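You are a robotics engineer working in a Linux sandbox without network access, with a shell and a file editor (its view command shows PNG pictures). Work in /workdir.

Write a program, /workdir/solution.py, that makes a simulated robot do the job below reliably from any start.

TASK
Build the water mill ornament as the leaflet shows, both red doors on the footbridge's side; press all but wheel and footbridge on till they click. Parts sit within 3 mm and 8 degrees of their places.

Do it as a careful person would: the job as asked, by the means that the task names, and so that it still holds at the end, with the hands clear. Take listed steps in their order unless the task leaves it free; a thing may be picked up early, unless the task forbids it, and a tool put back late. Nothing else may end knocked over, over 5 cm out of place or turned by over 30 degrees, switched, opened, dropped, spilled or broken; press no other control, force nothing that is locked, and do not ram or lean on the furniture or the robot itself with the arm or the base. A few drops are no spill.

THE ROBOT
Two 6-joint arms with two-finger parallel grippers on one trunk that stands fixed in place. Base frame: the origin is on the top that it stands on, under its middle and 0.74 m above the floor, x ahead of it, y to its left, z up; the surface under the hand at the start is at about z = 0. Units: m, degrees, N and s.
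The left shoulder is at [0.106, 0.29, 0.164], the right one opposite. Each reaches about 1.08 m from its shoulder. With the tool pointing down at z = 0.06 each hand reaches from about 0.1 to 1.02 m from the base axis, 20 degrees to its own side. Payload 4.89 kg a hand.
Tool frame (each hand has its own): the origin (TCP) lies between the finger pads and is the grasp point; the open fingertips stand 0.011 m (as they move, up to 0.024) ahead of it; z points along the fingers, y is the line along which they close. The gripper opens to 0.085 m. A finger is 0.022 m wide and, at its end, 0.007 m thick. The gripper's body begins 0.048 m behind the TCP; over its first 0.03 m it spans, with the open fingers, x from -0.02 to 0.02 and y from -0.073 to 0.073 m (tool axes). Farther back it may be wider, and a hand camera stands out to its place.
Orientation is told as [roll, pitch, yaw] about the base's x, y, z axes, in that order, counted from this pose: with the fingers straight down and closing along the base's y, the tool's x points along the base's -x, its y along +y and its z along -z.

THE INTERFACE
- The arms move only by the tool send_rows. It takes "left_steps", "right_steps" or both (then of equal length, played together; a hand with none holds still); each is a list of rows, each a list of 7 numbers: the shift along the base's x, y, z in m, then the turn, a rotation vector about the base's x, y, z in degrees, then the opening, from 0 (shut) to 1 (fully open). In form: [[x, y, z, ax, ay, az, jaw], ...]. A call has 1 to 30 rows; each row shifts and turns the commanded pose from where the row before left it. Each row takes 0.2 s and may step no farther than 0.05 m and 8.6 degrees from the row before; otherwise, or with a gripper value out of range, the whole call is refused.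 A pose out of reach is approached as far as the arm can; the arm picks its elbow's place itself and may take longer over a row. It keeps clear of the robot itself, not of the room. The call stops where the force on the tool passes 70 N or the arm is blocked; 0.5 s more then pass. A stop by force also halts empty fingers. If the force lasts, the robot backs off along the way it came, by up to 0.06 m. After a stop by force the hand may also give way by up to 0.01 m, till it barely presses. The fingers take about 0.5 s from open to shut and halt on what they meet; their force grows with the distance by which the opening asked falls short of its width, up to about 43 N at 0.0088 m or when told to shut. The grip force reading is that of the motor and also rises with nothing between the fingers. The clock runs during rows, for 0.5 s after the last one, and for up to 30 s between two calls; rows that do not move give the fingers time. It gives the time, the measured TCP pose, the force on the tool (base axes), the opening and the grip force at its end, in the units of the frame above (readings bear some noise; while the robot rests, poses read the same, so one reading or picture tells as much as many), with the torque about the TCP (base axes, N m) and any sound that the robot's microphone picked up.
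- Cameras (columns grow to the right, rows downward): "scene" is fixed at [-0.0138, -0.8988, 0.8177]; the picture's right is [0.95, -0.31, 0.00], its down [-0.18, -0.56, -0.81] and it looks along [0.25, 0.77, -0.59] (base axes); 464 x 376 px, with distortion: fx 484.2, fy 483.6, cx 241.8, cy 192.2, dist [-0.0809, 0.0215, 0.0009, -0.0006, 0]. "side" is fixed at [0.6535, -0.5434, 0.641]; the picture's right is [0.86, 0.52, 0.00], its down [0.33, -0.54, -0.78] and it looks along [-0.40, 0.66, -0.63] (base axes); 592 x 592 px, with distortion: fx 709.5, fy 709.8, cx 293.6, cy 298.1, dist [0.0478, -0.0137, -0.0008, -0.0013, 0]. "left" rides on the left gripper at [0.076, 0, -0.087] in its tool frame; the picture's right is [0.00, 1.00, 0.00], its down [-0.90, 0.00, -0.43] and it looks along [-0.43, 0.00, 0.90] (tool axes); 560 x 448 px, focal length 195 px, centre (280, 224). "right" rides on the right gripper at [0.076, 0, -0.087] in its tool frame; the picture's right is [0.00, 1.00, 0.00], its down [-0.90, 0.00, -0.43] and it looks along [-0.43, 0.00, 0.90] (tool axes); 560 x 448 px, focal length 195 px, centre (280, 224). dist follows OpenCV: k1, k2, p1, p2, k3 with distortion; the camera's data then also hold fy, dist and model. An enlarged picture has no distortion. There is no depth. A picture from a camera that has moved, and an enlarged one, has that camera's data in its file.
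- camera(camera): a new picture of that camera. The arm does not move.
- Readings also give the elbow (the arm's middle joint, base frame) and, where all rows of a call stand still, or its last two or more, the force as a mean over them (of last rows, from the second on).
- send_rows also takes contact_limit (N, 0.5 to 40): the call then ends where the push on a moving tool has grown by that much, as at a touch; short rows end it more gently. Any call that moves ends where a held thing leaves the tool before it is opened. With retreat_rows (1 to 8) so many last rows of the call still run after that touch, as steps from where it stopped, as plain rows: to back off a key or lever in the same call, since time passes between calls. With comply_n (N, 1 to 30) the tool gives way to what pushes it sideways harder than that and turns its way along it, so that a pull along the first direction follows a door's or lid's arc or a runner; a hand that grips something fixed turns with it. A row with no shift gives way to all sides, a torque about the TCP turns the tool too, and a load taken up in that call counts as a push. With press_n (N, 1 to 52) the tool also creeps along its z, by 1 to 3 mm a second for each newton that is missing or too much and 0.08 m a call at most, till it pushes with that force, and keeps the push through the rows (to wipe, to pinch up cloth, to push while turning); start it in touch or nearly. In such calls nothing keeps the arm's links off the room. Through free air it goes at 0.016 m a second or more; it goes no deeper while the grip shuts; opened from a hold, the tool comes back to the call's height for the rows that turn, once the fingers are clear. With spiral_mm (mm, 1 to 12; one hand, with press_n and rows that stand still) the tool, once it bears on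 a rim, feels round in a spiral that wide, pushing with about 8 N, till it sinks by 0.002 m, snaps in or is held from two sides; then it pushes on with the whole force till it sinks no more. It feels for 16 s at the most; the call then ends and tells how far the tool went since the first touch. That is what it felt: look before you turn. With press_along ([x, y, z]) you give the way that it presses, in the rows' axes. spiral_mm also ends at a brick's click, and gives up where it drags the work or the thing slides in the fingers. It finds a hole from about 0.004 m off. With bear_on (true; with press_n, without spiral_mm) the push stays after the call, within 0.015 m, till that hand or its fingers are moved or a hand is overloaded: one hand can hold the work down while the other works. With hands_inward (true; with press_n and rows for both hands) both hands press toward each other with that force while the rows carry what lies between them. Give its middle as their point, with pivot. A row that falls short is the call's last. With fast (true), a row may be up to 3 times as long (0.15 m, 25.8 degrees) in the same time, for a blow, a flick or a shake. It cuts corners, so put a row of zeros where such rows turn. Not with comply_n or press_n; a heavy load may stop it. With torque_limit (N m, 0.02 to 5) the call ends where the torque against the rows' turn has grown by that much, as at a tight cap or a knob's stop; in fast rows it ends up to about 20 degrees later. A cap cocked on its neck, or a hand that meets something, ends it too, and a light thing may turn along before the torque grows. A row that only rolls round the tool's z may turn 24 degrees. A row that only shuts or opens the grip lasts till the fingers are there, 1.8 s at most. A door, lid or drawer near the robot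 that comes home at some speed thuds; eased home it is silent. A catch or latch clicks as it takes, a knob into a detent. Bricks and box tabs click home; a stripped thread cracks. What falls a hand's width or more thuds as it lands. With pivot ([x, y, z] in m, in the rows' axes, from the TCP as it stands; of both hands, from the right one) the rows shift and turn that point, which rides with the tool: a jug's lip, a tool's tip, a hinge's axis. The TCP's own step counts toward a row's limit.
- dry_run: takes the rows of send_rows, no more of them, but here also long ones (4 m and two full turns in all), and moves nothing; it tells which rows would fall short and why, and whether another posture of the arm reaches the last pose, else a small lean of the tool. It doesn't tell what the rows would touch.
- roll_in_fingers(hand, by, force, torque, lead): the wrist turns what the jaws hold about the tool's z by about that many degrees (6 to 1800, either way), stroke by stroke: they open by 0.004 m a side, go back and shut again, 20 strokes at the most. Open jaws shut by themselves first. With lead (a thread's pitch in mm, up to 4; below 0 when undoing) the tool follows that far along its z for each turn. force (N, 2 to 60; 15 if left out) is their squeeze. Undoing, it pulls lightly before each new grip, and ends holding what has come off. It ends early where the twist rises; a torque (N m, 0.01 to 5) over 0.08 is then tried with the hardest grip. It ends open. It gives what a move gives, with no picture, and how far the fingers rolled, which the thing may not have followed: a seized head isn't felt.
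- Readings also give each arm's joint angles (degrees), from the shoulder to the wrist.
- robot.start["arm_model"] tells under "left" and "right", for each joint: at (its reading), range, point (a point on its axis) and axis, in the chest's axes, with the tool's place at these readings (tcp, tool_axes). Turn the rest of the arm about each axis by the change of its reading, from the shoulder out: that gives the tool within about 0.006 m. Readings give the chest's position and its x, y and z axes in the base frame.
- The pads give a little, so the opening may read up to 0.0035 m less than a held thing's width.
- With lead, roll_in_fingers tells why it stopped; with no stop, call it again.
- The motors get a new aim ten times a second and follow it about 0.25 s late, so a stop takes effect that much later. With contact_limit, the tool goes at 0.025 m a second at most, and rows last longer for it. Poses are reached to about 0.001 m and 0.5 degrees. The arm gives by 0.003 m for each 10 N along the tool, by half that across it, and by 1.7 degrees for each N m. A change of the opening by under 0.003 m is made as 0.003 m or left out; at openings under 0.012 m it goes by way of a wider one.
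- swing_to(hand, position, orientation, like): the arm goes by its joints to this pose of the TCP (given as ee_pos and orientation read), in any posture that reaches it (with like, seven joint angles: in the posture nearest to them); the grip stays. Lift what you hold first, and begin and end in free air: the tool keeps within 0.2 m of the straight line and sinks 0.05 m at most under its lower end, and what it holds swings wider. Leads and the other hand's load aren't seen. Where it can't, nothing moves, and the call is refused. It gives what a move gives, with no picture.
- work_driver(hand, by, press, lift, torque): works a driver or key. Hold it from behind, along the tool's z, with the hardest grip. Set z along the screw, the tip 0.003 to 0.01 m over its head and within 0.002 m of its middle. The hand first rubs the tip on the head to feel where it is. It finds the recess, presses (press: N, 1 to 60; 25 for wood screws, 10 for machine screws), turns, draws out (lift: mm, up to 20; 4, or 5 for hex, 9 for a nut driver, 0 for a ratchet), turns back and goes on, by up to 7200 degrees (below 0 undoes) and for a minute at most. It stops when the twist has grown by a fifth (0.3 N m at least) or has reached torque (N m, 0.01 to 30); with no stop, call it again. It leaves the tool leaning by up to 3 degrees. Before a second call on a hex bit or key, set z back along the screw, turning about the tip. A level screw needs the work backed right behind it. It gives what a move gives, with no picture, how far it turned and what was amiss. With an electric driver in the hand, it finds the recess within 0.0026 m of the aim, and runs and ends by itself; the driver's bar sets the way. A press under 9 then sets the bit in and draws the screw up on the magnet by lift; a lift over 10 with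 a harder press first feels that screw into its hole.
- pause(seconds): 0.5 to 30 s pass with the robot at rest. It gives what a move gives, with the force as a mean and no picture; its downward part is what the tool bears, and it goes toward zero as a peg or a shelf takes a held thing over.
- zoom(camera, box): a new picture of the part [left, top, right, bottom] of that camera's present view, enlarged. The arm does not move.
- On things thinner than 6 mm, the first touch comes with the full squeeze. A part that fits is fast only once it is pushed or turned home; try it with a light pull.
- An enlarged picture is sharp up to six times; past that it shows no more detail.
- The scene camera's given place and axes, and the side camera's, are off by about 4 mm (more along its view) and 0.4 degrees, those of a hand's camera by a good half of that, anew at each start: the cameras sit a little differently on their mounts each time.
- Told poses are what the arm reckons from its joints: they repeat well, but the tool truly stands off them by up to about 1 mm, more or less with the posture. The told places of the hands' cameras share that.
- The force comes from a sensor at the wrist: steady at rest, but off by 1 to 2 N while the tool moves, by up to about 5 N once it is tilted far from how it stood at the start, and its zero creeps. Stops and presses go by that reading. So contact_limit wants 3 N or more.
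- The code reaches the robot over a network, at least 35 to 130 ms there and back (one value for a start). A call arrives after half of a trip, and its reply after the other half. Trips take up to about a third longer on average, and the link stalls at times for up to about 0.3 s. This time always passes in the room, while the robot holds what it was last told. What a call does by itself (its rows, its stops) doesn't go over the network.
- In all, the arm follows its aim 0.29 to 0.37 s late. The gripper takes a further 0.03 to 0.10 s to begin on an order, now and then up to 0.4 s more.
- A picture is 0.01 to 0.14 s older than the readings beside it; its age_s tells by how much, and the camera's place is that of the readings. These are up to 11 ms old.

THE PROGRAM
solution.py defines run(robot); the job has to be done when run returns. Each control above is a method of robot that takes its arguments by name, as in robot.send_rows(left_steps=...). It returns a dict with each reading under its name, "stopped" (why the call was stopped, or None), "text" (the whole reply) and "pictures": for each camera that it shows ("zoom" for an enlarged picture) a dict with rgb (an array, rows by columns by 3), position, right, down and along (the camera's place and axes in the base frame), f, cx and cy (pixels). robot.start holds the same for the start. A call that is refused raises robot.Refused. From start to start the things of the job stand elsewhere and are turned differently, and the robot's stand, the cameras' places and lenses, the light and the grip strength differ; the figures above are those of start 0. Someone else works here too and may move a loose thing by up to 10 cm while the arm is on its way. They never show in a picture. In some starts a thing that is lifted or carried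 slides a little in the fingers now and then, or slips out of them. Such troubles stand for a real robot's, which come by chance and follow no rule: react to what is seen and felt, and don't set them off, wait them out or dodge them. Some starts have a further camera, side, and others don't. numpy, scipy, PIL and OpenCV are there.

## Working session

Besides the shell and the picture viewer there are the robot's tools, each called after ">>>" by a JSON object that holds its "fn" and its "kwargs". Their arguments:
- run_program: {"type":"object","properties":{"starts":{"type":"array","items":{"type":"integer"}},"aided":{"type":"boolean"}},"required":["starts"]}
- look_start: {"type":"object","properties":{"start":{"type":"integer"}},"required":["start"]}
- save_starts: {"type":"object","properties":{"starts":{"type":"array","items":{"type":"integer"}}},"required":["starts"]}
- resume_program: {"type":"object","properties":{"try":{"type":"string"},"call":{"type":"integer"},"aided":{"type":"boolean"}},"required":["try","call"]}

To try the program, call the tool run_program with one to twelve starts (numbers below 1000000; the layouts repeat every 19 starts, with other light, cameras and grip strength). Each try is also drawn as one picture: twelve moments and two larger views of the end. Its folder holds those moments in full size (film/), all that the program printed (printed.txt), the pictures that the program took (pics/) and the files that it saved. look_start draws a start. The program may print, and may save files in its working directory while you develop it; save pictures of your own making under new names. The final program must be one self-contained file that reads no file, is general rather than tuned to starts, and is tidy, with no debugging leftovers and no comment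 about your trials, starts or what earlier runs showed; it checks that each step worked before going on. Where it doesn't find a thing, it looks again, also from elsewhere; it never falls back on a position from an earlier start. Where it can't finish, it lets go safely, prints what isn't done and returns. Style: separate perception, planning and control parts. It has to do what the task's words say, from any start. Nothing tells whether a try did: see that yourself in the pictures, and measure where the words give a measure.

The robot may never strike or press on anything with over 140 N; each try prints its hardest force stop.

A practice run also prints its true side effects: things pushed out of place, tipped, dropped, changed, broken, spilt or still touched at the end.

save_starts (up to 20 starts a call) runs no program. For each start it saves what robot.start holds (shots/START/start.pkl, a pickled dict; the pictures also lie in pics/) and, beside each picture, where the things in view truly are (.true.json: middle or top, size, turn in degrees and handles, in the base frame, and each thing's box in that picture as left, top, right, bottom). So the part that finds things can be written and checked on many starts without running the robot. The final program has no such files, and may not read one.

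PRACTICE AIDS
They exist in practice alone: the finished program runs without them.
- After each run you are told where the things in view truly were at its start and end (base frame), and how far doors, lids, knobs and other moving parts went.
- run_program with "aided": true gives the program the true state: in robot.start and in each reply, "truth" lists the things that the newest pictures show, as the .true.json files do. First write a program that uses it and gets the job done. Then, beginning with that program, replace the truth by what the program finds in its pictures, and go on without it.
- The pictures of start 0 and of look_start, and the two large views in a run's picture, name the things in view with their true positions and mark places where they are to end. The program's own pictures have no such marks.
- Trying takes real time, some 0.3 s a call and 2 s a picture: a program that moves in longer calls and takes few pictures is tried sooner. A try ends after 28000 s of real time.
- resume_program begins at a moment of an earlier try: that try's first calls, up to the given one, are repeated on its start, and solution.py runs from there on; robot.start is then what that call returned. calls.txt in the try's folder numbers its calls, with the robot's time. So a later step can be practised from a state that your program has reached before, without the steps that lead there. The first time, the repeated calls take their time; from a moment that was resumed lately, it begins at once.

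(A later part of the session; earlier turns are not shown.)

```bash
cd /workdir; cat src/00_head.py src/20_model.py src/25_gripper.py; cat dev/p3.py
```

```text
"""Builds the water mill ornament: model, perception, planning, control, and the job itself."""

import collections
import copy
import dataclasses
import functools
import itertools

import cv2
import numpy as np
from scipy import ndimage
from scipy.linalg import block_diag
from scipy.spatial import ConvexHull
from scipy.spatial.distance import cdist
from scipy.spatial.transform import Rotation


class Setback(Exception):
    """A step did not go as planned."""

# ---------------------------------------------------------------------------
# Model of the kit (millimetres; every part stands on z = 0 as it is built in)
# ---------------------------------------------------------------------------

ROCK_TOP = 18.0
ROCK_OUTLINE = [(-131.0, 17.9), (-124.4, 39.0), (-97.8, 55.2), (-58.8, 62.0), (-19.4, 64.7), (16.0, 66.0),
                (55.5, 63.7), (92.5, 54.2), (116.8, 37.4), (127.3, 17.8), (128.5, -1.8), (124.9, -21.1),
                (116.1, -41.3), (94.3, -59.2), (55.8, -68.5), (17.5, -69.1), (-22.4, -68.3), (-58.7, -66.8),
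                (-99.6, -60.2), (-123.8, -42.6), (-128.5, -21.5)]
STREAM_BANKS = [((24.6, 57.8), (48.5, 52.4)), ((17.0, 23.4), (41.8, 22.1)), ((21.8, -14.1), (46.6, -14.9)),
                ((19.2, -40.0), (44.2, -38.9)), ((24.5, -63.1), (48.5, -57.6))]
RIPPLE = [(35.4, 52.6), (30.5, 22.7), (35.4, -14.4), (32.9, -57.9)]
MILL, BEARINGS, NOZZLE, CHIMNEY = (-32.0, 18.0), (30.0, 18.0), (72.0, 22.0), (-16.0, 0.0)
GREEN_PEG, RED_PEG, BRIDGE_PEGS = (-102.0, 2.0), (102.0, -16.0), ((9.0, -42.0), (57.0, -42.0))
LEAVES = [[(-2, 21), (-14.5, 40), (-16, 50), (-14.5, 56.5), (-7, 49), (1, 21)],
          [(-2, 21), (-10.3, 56), (-7, 70), (-3, 63), (1, 21)],
          [(-2, 21), (-4.2, 64), (1, 78), (4.8, 67), (2, 21)],
          [(0, 21), (4, 61), (9.5, 66), (11, 60), (9.5, 47), (2, 21)],
          [(1, 21), (4.5, 42), (10.5, 49), (16.7, 52), (17, 44), (13, 33)]]


def spigot(centre, bottom, top, paint):
    steps = ((21.45, bottom), (21.45, top - 1.5), (19.95, top))
    return Solid([(centre[0] + a * h, centre[1] + b * h, z) for a in (-1, 1) for b in (-1, 1) for h, z in steps], paint)


def hollow():
    """The opening underneath that takes a spigot."""
    return outline([(-21.8, -21.8, 0), (21.8, -21.8, 0), (21.8, 21.8, 0), (-21.8, 21.8, 0)], -EZ)


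def peg(centre, radius, bottom, top):
    return lathe([(radius, bottom), (radius, top - 1), (radius - 1, top)], None, centre, sides=16)


def fork(centre, inner, bottom, notch, top, paint):
    """Two notched posts that take the wheel's axle."""
    solids = []
    for side in (-1, 1):
        ys = (centre[1] + side * inner, centre[1] + side * (inner + 5))
        solids.append(box((centre[0] - 9, centre[0] + 9), ys, (bottom, notch), paint))
        prong = ((3.6, notch), (9, notch), (9, top), (5.8, top), (3.6, top - 4))
        solids += [Solid([(centre[0] + s * x, y, z) for y in ys for x, z in prong], paint) for s in (-1, 1)]
    return solids


def socket_lines(radius, groove):
    """The groove round a push-on foot and the hole under it, which counts threefold as it tells the ends apart."""
    return outline(ring(radius, groove - 0.5)) + outline(ring(radius, groove)) + 3 * outline(ring(3.3, 0), -EZ)


def base_shape():
    flat = lambda points, z=ROCK_TOP: np.c_[points, np.full(len(points), z)]
    left, right = np.array(STREAM_BANKS).transpose(1, 0, 2)
    levels = ((1.012, 0), (1.006, ROCK_TOP - 0.9), (0.995, ROCK_TOP))
    solids = [Solid(np.vstack([flat(np.multiply(ROCK_OUTLINE, scale), z) for scale, z in levels]), "rock", curved=True)]
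    for a, b in zip(STREAM_BANKS, STREAM_BANKS[1:]):
        solids.append(Solid(np.vstack([flat(a + b, ROCK_TOP - 1), flat(a + b, ROCK_TOP + 0.12)]), "water", drawn=False))
    solids += [spigot(MILL, ROCK_TOP, 24, "grey"), peg(NOZZLE, 3, ROCK_TOP, 26)]
    solids += [peg(p, 3, ROCK_TOP, 27) for p in (GREEN_PEG, RED_PEG)] + [peg(p, 2.5, ROCK_TOP, 27) for p in BRIDGE_PEGS]
    solids += fork(BEARINGS, 12.5, ROCK_TOP, 48.8, 58, "rock") + [box((69, 75), (55, 75), (6, 12), drawn=False)]
    ripple = np.vstack([flat(RIPPLE) + 1.2 * EX, flat(RIPPLE)[::-1] - 1.2 * EX])
    lines = [flat(np.vstack([left, right[::-1]])), ripple]
    return Shape(solids, [piece for line in lines for piece in outline(line, EZ)])


def storey_shape(height, paint):
    door = box((-7, 7), (-25.12, -24), (0, 24), "door", drawn=False)
    walls = box((-25, 25), (-25, 25), (0, height), paint)
    return Shape([walls, spigot((0, 0), height, height + 5, paint), door], hollow())


def roof_shape():
    gables = [(x, y, z) for x in (-26, 26) for y, z in ((-31, 8), (31, 8), (0, 34))]
    return Shape([box((-26, 26), (-27, 27), (0, 8), "red"), Solid(gables, "red"),
                  box((-24, -8), (-8, 8), (26, 35), "grey"), peg(CHIMNEY, 3, 35, 42)], hollow())


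def wheel_shape():
    """Its origin is the middle of the axle, which lies along y."""
    across = (0, 2, 1)
    solids = [lathe([(28, 7 * s), (28, 9 * s)], "brown", sides=32, axes=across) for s in (-1, 1)]
    solids += [lathe([(26.5, -7), (26.5, 7)], "brown", axes=across, drawn=False),
               lathe([(5.5, -11.7), (5.5, 11.7)], "brown", sides=16, axes=across, drawn=False),
               lathe([(2.4, -21), (3, -20.4), (3, 20.4), (2.4, 21)], "brown", sides=16, axes=across)]
    return Shape(solids, [line for s in (-1, 1) for line in outline(ring(20, 9 * s, sides=32)[:, across], s * EY)])


def bridge_shape():
    solids = [box((-31.9, 31.9), (-12.9, 12.9), (0, 4.5), "ochre")]
    for ys in ((-12.9, -10.6), (10.6, 12.9)):
        solids.append(box((-31.9, 31.9), ys, (15.1, 18.4), "ochre"))
        solids += [box((x - 1.8, x + 1.8), ys, (4.5, 15.1), "ochre") for x in range(-30, 31, 15)]
    return Shape(solids, [line for x in (-24, 24) for line in outline(ring(3.5, 4.5, (x, 0), 16), EZ)])


def air_stone_shape():
    return Shape([lathe([(6.5, 0), (7, 0.5), (7, 21), (6, 22)], "blue")], socket_lines(7, 9), spacing=1.2)


def pot_shape():
    solids = [lathe([(6.2, 0), (6.8, 0.6), (6.8, 18)], "orange"), lathe([(6.8, 18), (7.5, 19), (7.5, 21.9)], "orange"),
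              lathe([(4.9, 21.8), (4.9, 22.02)])]
    return Shape(solids, socket_lines(6.8, 9), spacing=1.2)


def plant_shape(paint):
    leaves = [Solid([(x, y, z) for x, z in leaf for y in (-1.2, 1.2)], paint, drawn=False) for leaf in LEAVES]
    foot = lathe([(9, 0), (9.5, 0.5), (9.5, 17), (3, 21)], paint)
    return Shape([foot] + leaves, socket_lines(9.5, 11), spacing=1.2)


def turns(axis, count):
    return tuple(turn(axis, 360 * k / count) for k in range(count))


# A box in a part whose two faces across `axis` take the pads; `cost` tells against it.
Pinch = collections.namedtuple("Pinch", "axis x y z cost", defaults=[0.0])
# Where the fingertips bear when they press a part home, how far apart, and their headings.
Push = collections.namedtuple("Push", "point opening headings")


@dataclasses.dataclass(eq=False)
class Part:
    name: str
    shape: Shape
    seat: tuple = (0, 0, 0)
    lead: float = 0.0             # how far it slides onto its peg
    pinches: tuple = ()
    push: Push = None             # None for the parts that do not click
    axle: np.ndarray = None       # the axis about which the gripped piece is round
    same: tuple = turns(EZ, 1)    # turns that make no difference once it is built in
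    alike: tuple = turns(EZ, 1)   # turns that do, but look much the same
    leafy: bool = False

    @property
    def spins(self):
        """Turns about the axle, where they change nothing."""
        return turns(EZ, 1) if self.axle is None or self.leafy else turns(self.axle, 12)

    def rests(self):
        """The attitudes in which it can lie on a flat top, the upright one first."""
        corners, downs = self.shape.corners - self.shape.swatches.points.mean(0), []
        for *down, offset in sorted(ConvexHull(corners).equations, key=lambda face: (face[2] > -0.999, -face[3])):
            nudged = np.array([swing(EZ, down) @ spin @ turn(EX, 12) @ EZ for spin in turns(EZ, 12)])
            steady = (corners @ nudged.T).max(0).min() > -offset - 0.1 * MM
            twins = [a @ b @ c @ down for a in self.same for b in self.alike for c in self.spins]
            if steady and not any(angle_between(twin, known) < 25 for twin in twins for known in downs):
                downs.append(down)
        return [swing(down, -EZ) for down in downs]


def storey(name, height, paint, level, lead):
    pinches = tuple(Pinch(axis, (-25, 25), (-25, 25), (0, height)) for axis in (0, 1))
    return Part(name, storey_shape(height, paint), (*MILL, level), lead, pinches,
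                Push((0, 0, height + 5), 0, range(0, 360, 90)), alike=turns(EZ, 4))


def stub(name, shape, seat, lead, radius):
    pinches = (Pinch(0, (-radius, radius), (0, 0), (1, 22)), Pinch(2, (-5, 5), (-5, 5), (0, 22), 2.0))
    return Part(name, shape, seat, lead, pinches, Push((0, 0, 22), 0, range(0, 360, 30)),
                axle=EZ, same=turns(EZ, 12), alike=turns(EX, 2))


def plant(name, paint, place):
    pinches = (Pinch(0, (-9.5, 9.5), (0, 0), (1, 17)), Pinch(1, (0, 0), (-9.5, 9.5), (1, 17)))
    return Part(name, plant_shape(paint), (*place, ROCK_TOP), 9, pinches, Push((0, 0, 19.2), 12, (0, 180)),
                axle=EZ, same=turns(EZ, 2), leafy=True)


BASE = Part("base", base_shape(), pinches=tuple(Pinch(0, (21, 39), y, (24, 58)) for y in ((0.5, 5.5), (30.5, 35.5))))
WHEEL_REST = Part("wheel rest", Shape([box((-30, 30), (-28, 28), (0, 5), "wood")] + fork((0, 0), 13, 5, 35, 44, None)))
WHEEL_ON_REST = Pose((0, 0, 38 * MM))
WHEEL = Part("wheel", wheel_shape(), (*BEARINGS, 51.8), 9,
             (Pinch(1, (-14, 14), (-9, 9), (11, 27)), Pinch(0, (-28, 28), (-9, 9), (0, 0), 3.0)),
             axle=EY, same=turns(EZ, 2))

# In the leaflet's order. Seated, every part has the base's own axes, so both doors face the footbridge.
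STEPS = [
    stub("air stone", air_stone_shape(), (*NOZZLE, ROCK_TOP), 8, 7.0),
    WHEEL,
    storey("stone storey", 40, "grey", ROCK_TOP, 6),
    storey("timbered storey", 34, "cream", 58, 5),
    Part("roof", roof_shape(), (*MILL, 92), 5,
         (Pinch(0, (-26, 26), (-14, 14), (0, 22)), Pinch(1, (-26, 26), (-31, 31), (8, 8), 3.0)),
         Push((4, 0, 34), 0, (90, 270)), alike=turns(EZ, 2)),
    stub("chimney pot", pot_shape(), (*np.add(MILL, CHIMNEY), 127), 7, 7.3),
    Part("footbridge", bridge_shape(), (*np.mean(BRIDGE_PEGS, 0), ROCK_TOP), 9,
         (Pinch(1, (-32, 32), (-13, 13), (0, 18.6)), Pinch(0, (-32, 32), (-13, 13), (0, 18.4), 1.5)), same=turns(EZ, 2)),
    plant("green plant", "green", GREEN_PEG),
    plant("red plant", "crimson", RED_PEG),
]

BOARD = Shape([box((-300, 300), (-145, 145), (0, 9), "board")], spacing=4.0)
BOARD_TOP = BOARD.high[2]
LEAFLET = Shape([Solid([(x, y, z) for x in (-212, 212) for y, z in ((0, 0), (0, 4), (120, 267), (195, 0))])], spacing=6.0)
# The corner of the room, from the board's middle: the wall behind the leaflet, its window sill and the wall on the left.
WALLS = Shape([box((375, 500), (-900, 800), (0, 1000)), box((315, 400), (-900, 250), (400, 445)),
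               box((-300, 500), (600, 800), (0, 1000))], spacing=30.0)
TRUNK = Shape([box((-200, 62), (-60, 60), (0, 700))], spacing=8.0)
def fingertip(opening):
    """How far the fingertips stand ahead of the TCP."""
    return float(np.sqrt(0.0571 ** 2 - (opening / 2 - 0.005) ** 2) - 0.0325)


@functools.lru_cache(maxsize=None)
def gripper_solids(opening_mm):
    """Pads, finger backs, linkage, body and the box on it, in the tool's frame."""
    half, tip = opening_mm / 2, fingertip(opening_mm * MM) / MM
    knee_y, knee_z = np.interp(half, (0, 25, 42.7), (63, 68, 69)), np.interp(half, (0, 25, 42.7), (-66, -77, -88))
    solids = []
    for s in (-1, 1):
        pad = [(half, tip), (half + 7.4, tip), (half, tip - 37.5), (half + 7.4, tip - 37.5)]
        back = [(half + 7, tip - 7), (half + 13.2, tip - 10), (half + 7, tip - 40), (half + 14.5, tip - 40)]
        outer = [(half + 10, tip - 38), (half + 30, tip - 45), (half + 34, tip - 52), (knee_y, knee_z),
                 (knee_y - 4, knee_z - 5), (30, -95)]
        inner = [(half, tip - 40), (half + 12, tip - 38), (half + 14, tip - 46), (7, -84), (20, -84)]
        for profile, width in ((pad, 11), (back, 8), (outer, 14), (inner, 18)):
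            solids.append(Solid([(x, s * y, z) for x in (-width, width) for y, z in profile]))
    palm = [(x, s * y, z) for x in (-19, 19) for s in (-1, 1) for y, z in ((17, -45), (41, -79), (38, -100))]
    return solids + [Solid(palm), lathe([(38, -96), (42, -200)], sides=12), box((-53, -36), (-18, 18), (-118, -82))]


@functools.lru_cache(maxsize=None)
def gripper_shape(opening_mm):
    """What the hand's camera can see of the hand."""
    return Shape(gripper_solids(opening_mm))


@functools.lru_cache(maxsize=None)
def hand_shape(opening_mm):
    """The whole hand, with its camera."""
    camera = [box((62, 97), (-12, 12), (-113, -79)), box((36, 62), (-12, 12), (-125, -96))]
    return Shape(gripper_solids(opening_mm) + camera, spacing=3.0)
from p1 import *
def prepared(rec):
    sc=mkscene(rec); pl=Planner(sc)
    for k in range(4):
        if pl.base_is_borne(sc.poses[BASE],5*MM): break
        m=pl.base_move(); sc.place(m.part,m.goal)
    sc.place(BASE,sc.lying_flat(sc.poses[BASE]))
    return {p.name:(P.p,P.R) for p,P in sc.poses.items()},*rec[1:]
def case(scs,seed):
    rng=np.random.default_rng(seed); key=sorted(scs)[rng.integers(len(scs))]; i=int(rng.choice([0,1,2,3,4,5,6,7,7,8,8]))
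    sc=mkscene(scs[key]); part=STEPS[i]
    for p in STEPS[:i]: sc.built.append(p); sc.clicked.add(p); sc.place(p,sc.seat(p))
    a,b=sc.poses[part].p,sc.seat(part).p
    for _ in range(200):
        at=a+(b-a)*rng.random()+0.04*rng.standard_normal(3); rest=part.rests[rng.integers(len(part.rests))]
        P=sc.set_down(part,turn(EZ,rng.uniform(0,360))@rest@part.alike[rng.integers(len(part.alike))],at)
        if separation(part.shape,P.shifted(0.5*MM*EZ),sc.bodies(part),MM)>0: break
    sc.place(part,P); return key,part,sc
def solve(part,sc):
    pl=Planner(sc); out=[]
    try:
        for k in range(8):
            if sc.is_seated(part): return True,out
            m=pl.next_move(part); pl.hand=m.hand
            if isinstance(m,Drag): out.append('DRAG %s %.0f'%(m.part.name[:3],1e3*np.linalg.norm(m.shift))); sc.place(m.part,sc.poses[m.part].shifted(m.shift)); continue
            g=m.grip; T=g.start@g.tool; U=m.goal@g.tool; out.append('%s%s(%.1f %.0f/%.0f)'%(m.hand[0],m.part.name[:3],m.cost,lean(T),lean(U)))
            pl.crossing(Pose(sc.board.p+(0.01,0,LOOKOUT),DOWN),T.backed(STANDOFF),round(g.width+2*g.gap),None)
            sc.poses.pop(m.part); pl.crossing(T.shifted(.02*EZ),U.shifted(HOVER*EZ),round(g.width),Load(m.part,g,g.tool.inverse())); sc.place(m.part,m.goal)
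    except Setback as e: out.append('!!'+str(e))
    return False,out
if __name__=='__main__':
    if sys.argv[1]=='prep':
        scs=pickle.load(open('scenes.pkl','rb')); pickle.dump({k:prepared(v) for k,v in scs.items()},open('scenes2.pkl','wb')); sys.exit()
    scs=pickle.load(open('scenes2.pkl','rb'))
    for seed in eval(sys.argv[1]):
        key,part,sc=case(scs,seed); P=sc.poses[part]; mid=P(part.shape.middle); t0=time.time()
        d='%d L%s %s tilt%.0f z%.0f m%.0f'%(seed,key,part.name[:7],angle_between(P.R[:,2],EZ),1e3*P(part.shape.corners)[:,2].min(),1e3*sc.board_margin(mid))
        ok,out=solve(part,sc); print('ok ' if ok else 'BAD',d,' '.join(out),'%.0fs'%(time.time()-t0),flush=True)
```

```bash
cd /workdir; cat src/40_scene.py
```

```text
# ---------------------------------------------------------------------------
# Perception: finding things in an overview
# ---------------------------------------------------------------------------

Guess = collections.namedtuple("Guess", "pose oddity spread")
Verdict = collections.namedtuple("Verdict", "merit share pose spread")
AT_REST = freedom((1.5, 1.5, 0.01), (0.02, 0.02, 3))
ROUGHLY = freedom((2, 2, 0.5), (1.5, 1.5, 3))
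ANYHOW = freedom((2, 2, 2), (5, 5, 3))
BOARD_ASTRAY = freedom((3, 3, 0.05), (0.01, 0.01, 0.5))
SHRINK = 3


class Whereabouts(dict):
    """The poses of the parts that have been found."""

    def __missing__(self, part):
        raise Setback(f"the {part.name} is not in sight")


class Scene:
    """What is known of the things on the table."""

    def __init__(self):
        self.board = self.leaflet = None
        self.clutter = []
        self.poses, self.exact = Whereabouts(), set()
        self.built, self.clicked = [], set()
        self.misses = collections.defaultdict(list)  # where a close look has not found a part

    def seat(self, part):
        return self.poses[BASE] @ Pose(np.multiply(part.seat, MM))

    def place(self, part, pose, exact=False):
        """Notes a new pose; what is built on the base goes along with it."""
        self.poses[part] = pose
        (self.exact.add if exact else self.exact.discard)(part)
        self.poses.update({built: self.seat(built) for built in self.built if BASE in self.poses})

    def forget(self, part):
        """Drops a pose that has proved wrong; without the base, what is built on it has none either."""
        for lost in [part] + (self.built if part is BASE else []):
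            self.poses.pop(lost, None)
            self.exact.discard(lost)
        if part in self.built:
            self.built.remove(part)

    def knows_all_but(self, left_out):
        return all(part in self.poses for part in [BASE, WHEEL_REST] + STEPS if part is not left_out)

    def loose_parts(self):
        return [part for part in STEPS if part in self.poses and part not in self.built]

    def parts(self, *left_out):
        return [(part.shape, pose) for part, pose in self.poses.items() if part not in left_out]

    def fixtures(self):
        return [(TRUNK, Pose()), (WALLS, Pose(self.board.p)), (BOARD, self.board), (LEAFLET, self.leaflet)] + self.clutter

    def bodies(self, *left_out):
        return self.fixtures() + self.parts(*left_out)

    def tallest(self, *left_out):
        """Height of the tallest part; what is built counts even while the base's place is unknown."""
        tops = [pose(shape.corners)[:, 2].max() for shape, pose in self.parts(*left_out)]
        return max([0.08] + tops + [BOARD_TOP + part.seat[2] * MM + part.shape.high[2] for part in self.built])

    def board_margin(self, points):
        """How far inside the board's edges these points lie."""
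        return (BOARD.high - np.abs(self.board.inverse()(points)))[..., :2].min(-1)

    def floor(self, part, point):
        """Height of what a part whose middle is over this point would lie on."""
        if part is not BASE and BASE in self.poses:
            over = self.poses[BASE].inverse()(point) * [1, 1, 0] + 0.5 * ROCK_TOP * MM * EZ
            if BASE.shape.distances(over[None])[0] < 0:
                return self.poses[BASE](over * [1, 1, 2])[2]
        return BOARD_TOP if self.board_margin(point) > -3 * MM or part is BASE else 0.0

    def set_down(self, part, attitude, point):
        """The part's pose when it lies in that attitude with its middle over the point."""
        pose = Pose(point - attitude @ part.shape.middle, attitude)
        return pose.shifted((self.floor(part, point) - pose(part.shape.corners)[:, 2].min()) * EZ)

    def lying_flat(self, base):
        return self.set_down(BASE, turn(EZ, heading(base.R[:, 0])), base(BASE.shape.middle))

    def misfit(self, part):
        """Distance and angle between a part and its seat."""
        pose, seat = self.poses[part], self.seat(part)
        if part.axle is not None and not part.leafy:
            axles = pose.R @ part.axle, seat.R @ part.axle
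            return pose.gap(seat)[0], min(angle_between(axles[0], same @ axles[1]) for same in part.same)
        return min((pose.gap(seat @ Pose(R=same)) for same in part.same), key=lambda gap: gap[1])

    def is_seated(self, part):
        """Parts that click stand a little proud until they are pressed."""
        distance, angle = self.misfit(part)
        return distance < (4.0 if part.push else 2.2) * MM and angle < 6


def find_tint(view):
    """The board's hue in this camera's pictures: the bluest that covers a good part of the picture."""
    hues = view.hues[view.rgb[..., 1] > 40]
    counts, levels, _ = np.histogram2d(*hues.T, bins=100, range=[(-0.5, 0.5)] * 2)
    common = levels[np.argwhere(49 * ndimage.uniform_filter(counts, 7) > 0.03 * view.rgb[..., 1].size)]
    if not len(common):
        raise Setback("the board is not in sight")
    tint = common[np.argmax(common @ [-1, 1])]
    for _ in range(3):
        tint = np.median(hues[np.linalg.norm(hues - tint, axis=1) < 0.06], 0)
    return tint


def find_board(view):
    """The board's pose, its y axis pointing away from the robot."""
    mask = cv2.morphologyEx(np.uint8(view.likeness("board") > 0.5), cv2.MORPH_OPEN, np.ones((3, 3)))
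    labels, _ = ndimage.label(mask)
    sizes = np.bincount(labels[labels > 0], minlength=2)
    points = view.at_height(np.argwhere(sizes[labels] > 0.1 * sizes.max())[:, ::-1], BOARD_TOP)[:, :2]
    points = points[np.linalg.norm(points - np.median(points, 0), axis=1) < 1.4 * BOARD.radius]
    centre, sides, angle = cv2.minAreaRect(np.float32(points))
    if np.abs(np.sort(sides)[::-1] - 2 * BOARD.high[:2]).max() > 0.03:
        raise Setback("the board is not wholly in sight")
    yaw = (angle + (90 if sides[0] < sides[1] else 0)) % 180 - 180
    return fit_pose(BOARD, Pose((*centre, 0), turn(EZ, yaw)), [view], BOARD_ASTRAY)[0]


def find_leaflet(view, board):
    """The pose of the leaflet's foot, the line beyond the board where the paper begins; None if there is none."""
    step = 1.5 * MM
    grid = np.dstack([*np.meshgrid(np.arange(-0.33, 0.33, step), np.arange(0.14, 0.3, step)), np.zeros((107, 440))])
    found = []
    for yaw in range(-8, 9):
        frame = board @ Pose(R=turn(EZ, yaw))
        paper = sample(view.likeness("paper"), view.pixels(frame(grid)))
        rise = ndimage.uniform_filter(paper[2:] - paper[:-2], (1, round(2 * LEAFLET.high[0] / step)), mode="constant")
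        row, column = np.unravel_index(rise.argmax(), rise.shape)
        found.append((rise.max(), frame @ Pose(grid[row + 1, column])))
    strength, pose = max(found, key=first)
    return pose if strength > 0.2 else None


def refit_fixtures(scene, view):
    scene.board = fit_pose(BOARD, scene.board, [view], BOARD_ASTRAY)[0]
    scene.leaflet = find_leaflet(view, scene.board) or scene.leaflet


def find_clutter(view, board):
    """Mounds that stand for whatever large, coloured things lie beside the board."""
    step = 3 * MM
    across, along = np.meshgrid(np.arange(-0.6, 0.6, step), np.arange(-0.2, 0.25, step))
    grid = board(np.dstack([across, along, 0 * along]))
    plain = np.max([view.likeness(paint) for paint in ("table", "board", "rock", "grey")], 0)
    odd = (sample(plain, view.pixels(grid)) < 0.1) & (np.abs(across) > BOARD.high[0] + 0.01)
    odd[odd] = view.shows(grid[odd])
    labels, count = ndimage.label(ndimage.binary_opening(odd, np.ones((3, 3))))
    mounds = []
    for foot in (grid[labels == label] for label in range(1, count + 1)):
        if len(foot) * step ** 2 > 0.006:
            foot = foot[ConvexHull(foot[:, :2]).vertices]
            top = (foot + foot.mean(0)) / 2 + 0.09 * EZ
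            mounds.append((Shape([Solid(np.vstack([foot, top]) / MM)], spacing=6.0), Pose()))
    return mounds


def shrunk(image):
    return cv2.resize(image, None, fx=1 / SHRINK, fy=1 / SHRINK, interpolation=cv2.INTER_AREA)


def paint_patches(part, view):
    """How much a patch of the part's paint and size stands out from its surroundings, and that size in pixels."""
    likeness = shrunk(view.likeness("water" if part is BASE else part.shape.solids[0].paint))
    size = min(0.3 * part.shape.radius, 0.012) * view.f / view.camera.p[2] / SHRINK
    return blurred(likeness, size) - 1.3 * blurred(likeness, 3 * size), size


def edge_patches(part, view, scene):
    """How thick the straight edges lie that nothing known accounts for, the more where the part's paint shows; and the scale."""
    known = np.zeros(view.rgb.shape[:2], np.uint8)
    pixels = lambda points: np.int32(np.clip(view.pixels(points), -9000, 9000))
    for shape, pose in view.screens + scene.clutter + [(LEAFLET, scene.leaflet), (BOARD, scene.board)]:
        if shape in (BOARD, BASE.shape):
            ends = [edge[:2] for solid in shape.solids for edge in solid.edges] + [line[:2] for line in shape.lines]
            cv2.polylines(known, pixels(pose(ends)), False, 1)
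        else:
            for solid in shape.solids:
                cv2.fillConvexPoly(known, cv2.convexHull(pixels(pose(solid.corners))), 1)
    free = cv2.dilate(known, np.ones((11, 11))) == 0
    across, down = view.slopes
    straightness = np.hypot(*(blurred(term.sum(2) * free, 3) for term in (across ** 2 - down ** 2, 2 * across * down)))
    edges = np.clip(np.sqrt(straightness) / 3 - 1, 0, 1)
    size = 0.4 * part.shape.radius * view.f / view.camera.p[2] / SHRINK
    paint = blurred(shrunk(view.likeness(part.shape.solids[0].paint) * free), size)
    return blurred(shrunk(edges), size) * (0.15 + paint) * 6, size


def likely_places(part, view, scene, standout, size):
    """The few points on the table where a map of the picture has its highest peaks."""
    peaks = np.argwhere((standout == ndimage.maximum_filter(standout, int(4 * size) | 1)) & (standout > 0.05))
    pixels = (peaks[np.argsort(-standout[tuple(peaks.T)]), ::-1] + 0.5) * SHRINK
    pixels, half = pixels[view.inside(pixels, 2 * size * SHRINK)], min(part.shape.high - part.shape.low) / 2
    points = [view.at_height(pixel, scene.floor(part, view.at_height(pixel, 2 * BOARD_TOP + half)) + half) for pixel in pixels]
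    points = np.reshape(points, (-1, 3))
    plausible = in_sight(points, view.camera.p, view.screens + scene.fixtures()) & (scene.board_margin(points) > -0.3)
    for miss in scene.misses[part]:
        plausible &= np.linalg.norm(points - miss, axis=1) > 0.03
    return points[plausible][:3]


def slide(part, pose, view, reach):
    """How well the picture's colours bear out the best level shift of a pose, and the shifted pose."""
    shifts = reach * np.array(list(itertools.product(np.linspace(-1, 1, 9), np.linspace(-1, 1, 9), [0])))
    evidence = paint_match(part.shape, pose, view, shifts, skip=3)[0].sum(0)
    return evidence.max(), pose.shifted(shifts[evidence.argmax()])


def guesses_at(part, points, view, scene):
    """The poses at rest near these points that suit the colours best, each with how unusual it is."""
    radius, found = part.shape.radius, []
    for point, rest in itertools.product(points, part.rests if part in STEPS else part.rests[:1]):
        _, pose = max((slide(part, scene.set_down(part, spin @ rest, point), view, 0.35 * radius)
                       for spin in turns(EZ, 24)), key=first)
        evidence, pose = max((slide(part, pose.turned(turn(EZ, yaw), pose(part.shape.middle)), view, 0.08 * radius)
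                              for yaw in (-5, 0, 5)), key=first)
        found.append((evidence, scene.set_down(part, pose.R, pose(part.shape.middle))))
    guesses = [Guess(pose, 0.0 if part.axle is EZ or (pose.R[2, 2] > 0.99 and part is not WHEEL) else 0.08, AT_REST)
               for evidence, pose in sorted(found, key=first, reverse=True)[:5] if evidence > 0]
    if part is WHEEL and WHEEL_REST in scene.poses:
        cradled = scene.poses[WHEEL_REST] @ WHEEL_ON_REST
        guesses += [Guess(Pose(cradled.p, turn(EZ, heading(cradled.R[:, k]))), 0.0, ANYHOW) for k in (0, 1)]
    return guesses


def odd_guesses_at(part, point, views, scene):
    """Poses near a point, each with another side up, for a part that has fallen and may lean on something."""
    height = scene.floor(part, point) + min(part.shape.high - part.shape.low) / 2 + 4 * MM
    middle = views[0].at_height(views[0].pixels(point), height) if len(views) == 1 else np.r_[point[:2], height]
    twins, poses = [same @ spin for same in part.same for spin in part.spins], []
    for pose in search_anyhow(part.shape, middle, views):
        if len(poses) < 4 and all(angle_between(pose.R[2], twin @ other.R[2]) > 12 for other in poses for twin in twins):
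            poses.append(pose)
    return [Guess(pose, 0.14, freedom(1.2, 2.5)) for pose in poses]


def best_guess(part, guesses, views):
    """The verdict on the guess that the views bear out best, once fitted to them; None if they bear out none."""
    fits = [(guess, *fit_pose(part.shape, guess.pose, views, guess.spread)) for guess in guesses]
    tallies = [np.sum(paint_tally(part.shape, pose, views), 1) for _, pose, _ in fits]
    verdicts = [Verdict(share + 0.5 * evidence / max(area for _, area in tallies) - guess.oddity, share, pose, guess.spread)
                for (guess, pose, share), (evidence, area) in zip(fits, tallies)
                if is_borne_out(share, evidence / (area + 20 * MM ** 2))]
    return max(verdicts, key=first, default=None)


def is_borne_out(share, colours):
    return share > 0.14 and colours > -0.45 and share + 0.25 * colours > 0.29


def locate(part, view, scene):
    """The part's pose, or None where the overview does not show it."""
    places = likely_places(part, view, scene, *paint_patches(part, view))
    guesses = [guess._replace(spread=ROUGHLY) for guess in guesses_at(part, places, view, scene)]
    best = best_guess(part, guesses, [view])
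    if best is None and part in STEPS:
        places = likely_places(part, view, scene, *edge_patches(part, view, scene))
        best = best_guess(part, [guess for place in places for guess in odd_guesses_at(part, place, [view], scene)], [view])
    return best and best.pose


def still_there(part, pose, view):
    """False where the overview shows the part's place and the part is not in it."""
    evidence, area = np.sum(paint_tally(part.shape, pose, [view]), 1)
    if area < 0.25 * part.shape.radius ** 2:
        return True
    better, _ = slide(part, pose, view, 0.012)
    return evidence > 0 and evidence > better - 0.3 * area


def revise(scene, view, parts):
    """Brings what is known of these parts up to date with an overview."""
    for part in parts:
        if part in scene.poses and part not in scene.clicked:
            if not still_there(part, scene.poses[part], view.among(scene.parts(part))):
                scene.forget(part)
    for part in parts:
        if part not in scene.poses and part not in scene.built:
            pose = locate(part, view.among(scene.parts()), scene)
            if pose:
                scene.place(part, pose)


def mount_from_base(scene, views, mount):
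    """The camera's place on the hand, the base's pose, and whether it lay flat, which fixes the heights."""
    views = [view.among((part.shape, scene.poses[part]) for part in scene.built) for view in views]
    pose, _ = fit_pose(BASE.shape, scene.poses[BASE], views[:1], freedom((4, 4, 3), (3, 3, 1.5)))
    found, pose = fit_mount(BASE.shape, pose, views, mount, freedom((4, 4, 3), (2, 2, 2)))
    flat = angle_between(pose.R[:, 2], EZ) < 1.2
    if flat:
        found, pose = fit_mount(BASE.shape, scene.lying_flat(pose), views, mount, freedom((3, 3, 0.05), (0.05, 0.05, 2)))
    for view in views:
        view.camera = view.tool @ found
    if min(refine_pose(BASE.shape, pose, [view], freedom(0.3, 0.2))[1] for view in views) < 0.22:
        scene.forget(BASE)
        raise Setback("the views of the base do not agree")
    return found, pose, flat


def identify(part, views, scene):
    """The part's exact pose from close views of its known place, and whether the way round is certain."""
    known = scene.poses[part]
    guesses = [Guess(known, 0.1, ANYHOW)] + guesses_at(part, [known(part.shape.middle)], views[0], scene)
    best = best_guess(part, guesses, views)
    if part is not BASE and (best is None or best.share < 0.45):
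        best = best_guess(part, guesses + odd_guesses_at(part, known(part.shape.middle), views, scene), views)
    if best is None:
        return None, False
    verdicts = []
    for alike in part.alike:
        twin = best.pose @ Pose().turned(alike, part.shape.middle)
        pose, share = fit_pose(part.shape, twin, views, best.spread)
        evidence, area = paint_tally(part.shape, pose, views)
        weakest = (evidence / (area + 40 * MM ** 2)).min()
        verdicts.append((share + (weakest if len(area) > 1 else 0), weakest, pose))
    (merit, weakest, pose), *others = sorted(verdicts, key=first, reverse=True)
    if part.leafy:
        pose = with_leaves_fitted(part, pose, views)
    may_lie_on_its_mark = abs(pose.R[2, 2]) < 0.9
    return pose, not others or (merit > others[0][0] + 0.08 and weakest > (-0.1 if may_lie_on_its_mark else 0))


def with_leaves_fitted(part, pose, views):
    """The plant's pose, turned about its stem to suit the leaves."""
    for spins in (np.arange(0, 360, 6), np.arange(-9, 9.1, 1)):
        poses = [pose @ Pose(R=turn(EZ, spin)) for spin in spins]
        scores = np.array([paint_tally(part.shape, turned, views)[0].sum() for turned in poses])
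        pose = poses[ndimage.gaussian_filter1d(scores, 1.0).argmax()]
    return pose


def pinpoint(part, pose, view):
    """A known pose, put right sideways by one close view; None if the part is no longer there."""
    spread = freedom((1.5, 1.5, 0.01), (0.01, 0.01, 0.8))
    near, far = refine_pose(part.shape, pose, [view], spread), fit_pose(part.shape, pose, [view], spread)
    found, share = far if far[1] > near[1] + 0.04 else near
    fits = is_borne_out(share, 1.0 if part is BASE else agreement(part.shape, found, [view]))
    return found if fits and found.gap(pose)[0] < 4.5 * MM else None


def has_gone(part, pose, view):
    """Whether the view shows the bare board where the part was."""
    points = pose(part.shape.swatches.points[::4])
    points = points[view.shows(points)]
    return len(points) > SWATCHES / 16 and sample(view.likeness("board"), view.pixels(points)[None]).mean() > 0.6


def as_gripped(grip, held):
    """A part's pose in the tool's frame once the pads have centred and squared it."""
    middle = held(grip.tool.backed(-0.7 * fingertip(grip.width * MM)).p)
    return held.turned(swing(held.R @ grip.tool.R[:, 1], EY), middle).shifted(-middle[1] * EY)


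def between_pads(part, grip, held):
    pad = np.array(list(itertools.product(np.arange(-10, 11, 2), [grip.width / 2 - 1.5], np.arange(-36, 0, 2)))) * MM
    return part.shape.distances(held.inverse()(pad + fingertip(grip.width * MM) * EZ)).min() < 0


def place_in_hand(part, grip, held, view):
    """Where a gripped part sits in the hand: as it was taken, unless the picture clearly shows it has slid."""
    pose, into_tool, closing = view.tool @ held, view.tool.inverse(), view.tool.R[:, 1]
    across = unit(np.cross(closing, EZ))
    up = np.cross(across, closing)
    spread = freedom((0.5, 0.2, 2.0), (0.3, 4.0, 0.3), np.c_[across, closing, up])
    starts = [pose.shifted(-drop * up) for drop in np.arange(0, 0.04, 4 * MM)]
    fits = [refine_pose(part.shape, pose, [view], freedom(0.25, 0.4))]
    fits += [fit_pose(part.shape, start, [view], spread) for start in starts if between_pads(part, grip, into_tool @ start)]
    tallies = np.array([np.sum(paint_tally(part.shape, found, [view]), 1)
                        / np.sum((found(part.shape.middle) - view.camera.p) ** 2) for found, _ in fits])
    merits = [share for _, share in fits] + tallies[:, 0] / max(tallies[:, 1].max(), 1e-6)
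    return into_tool @ fits[merits.argmax()][0] if merits.max() > merits[0] + 0.13 else held
```

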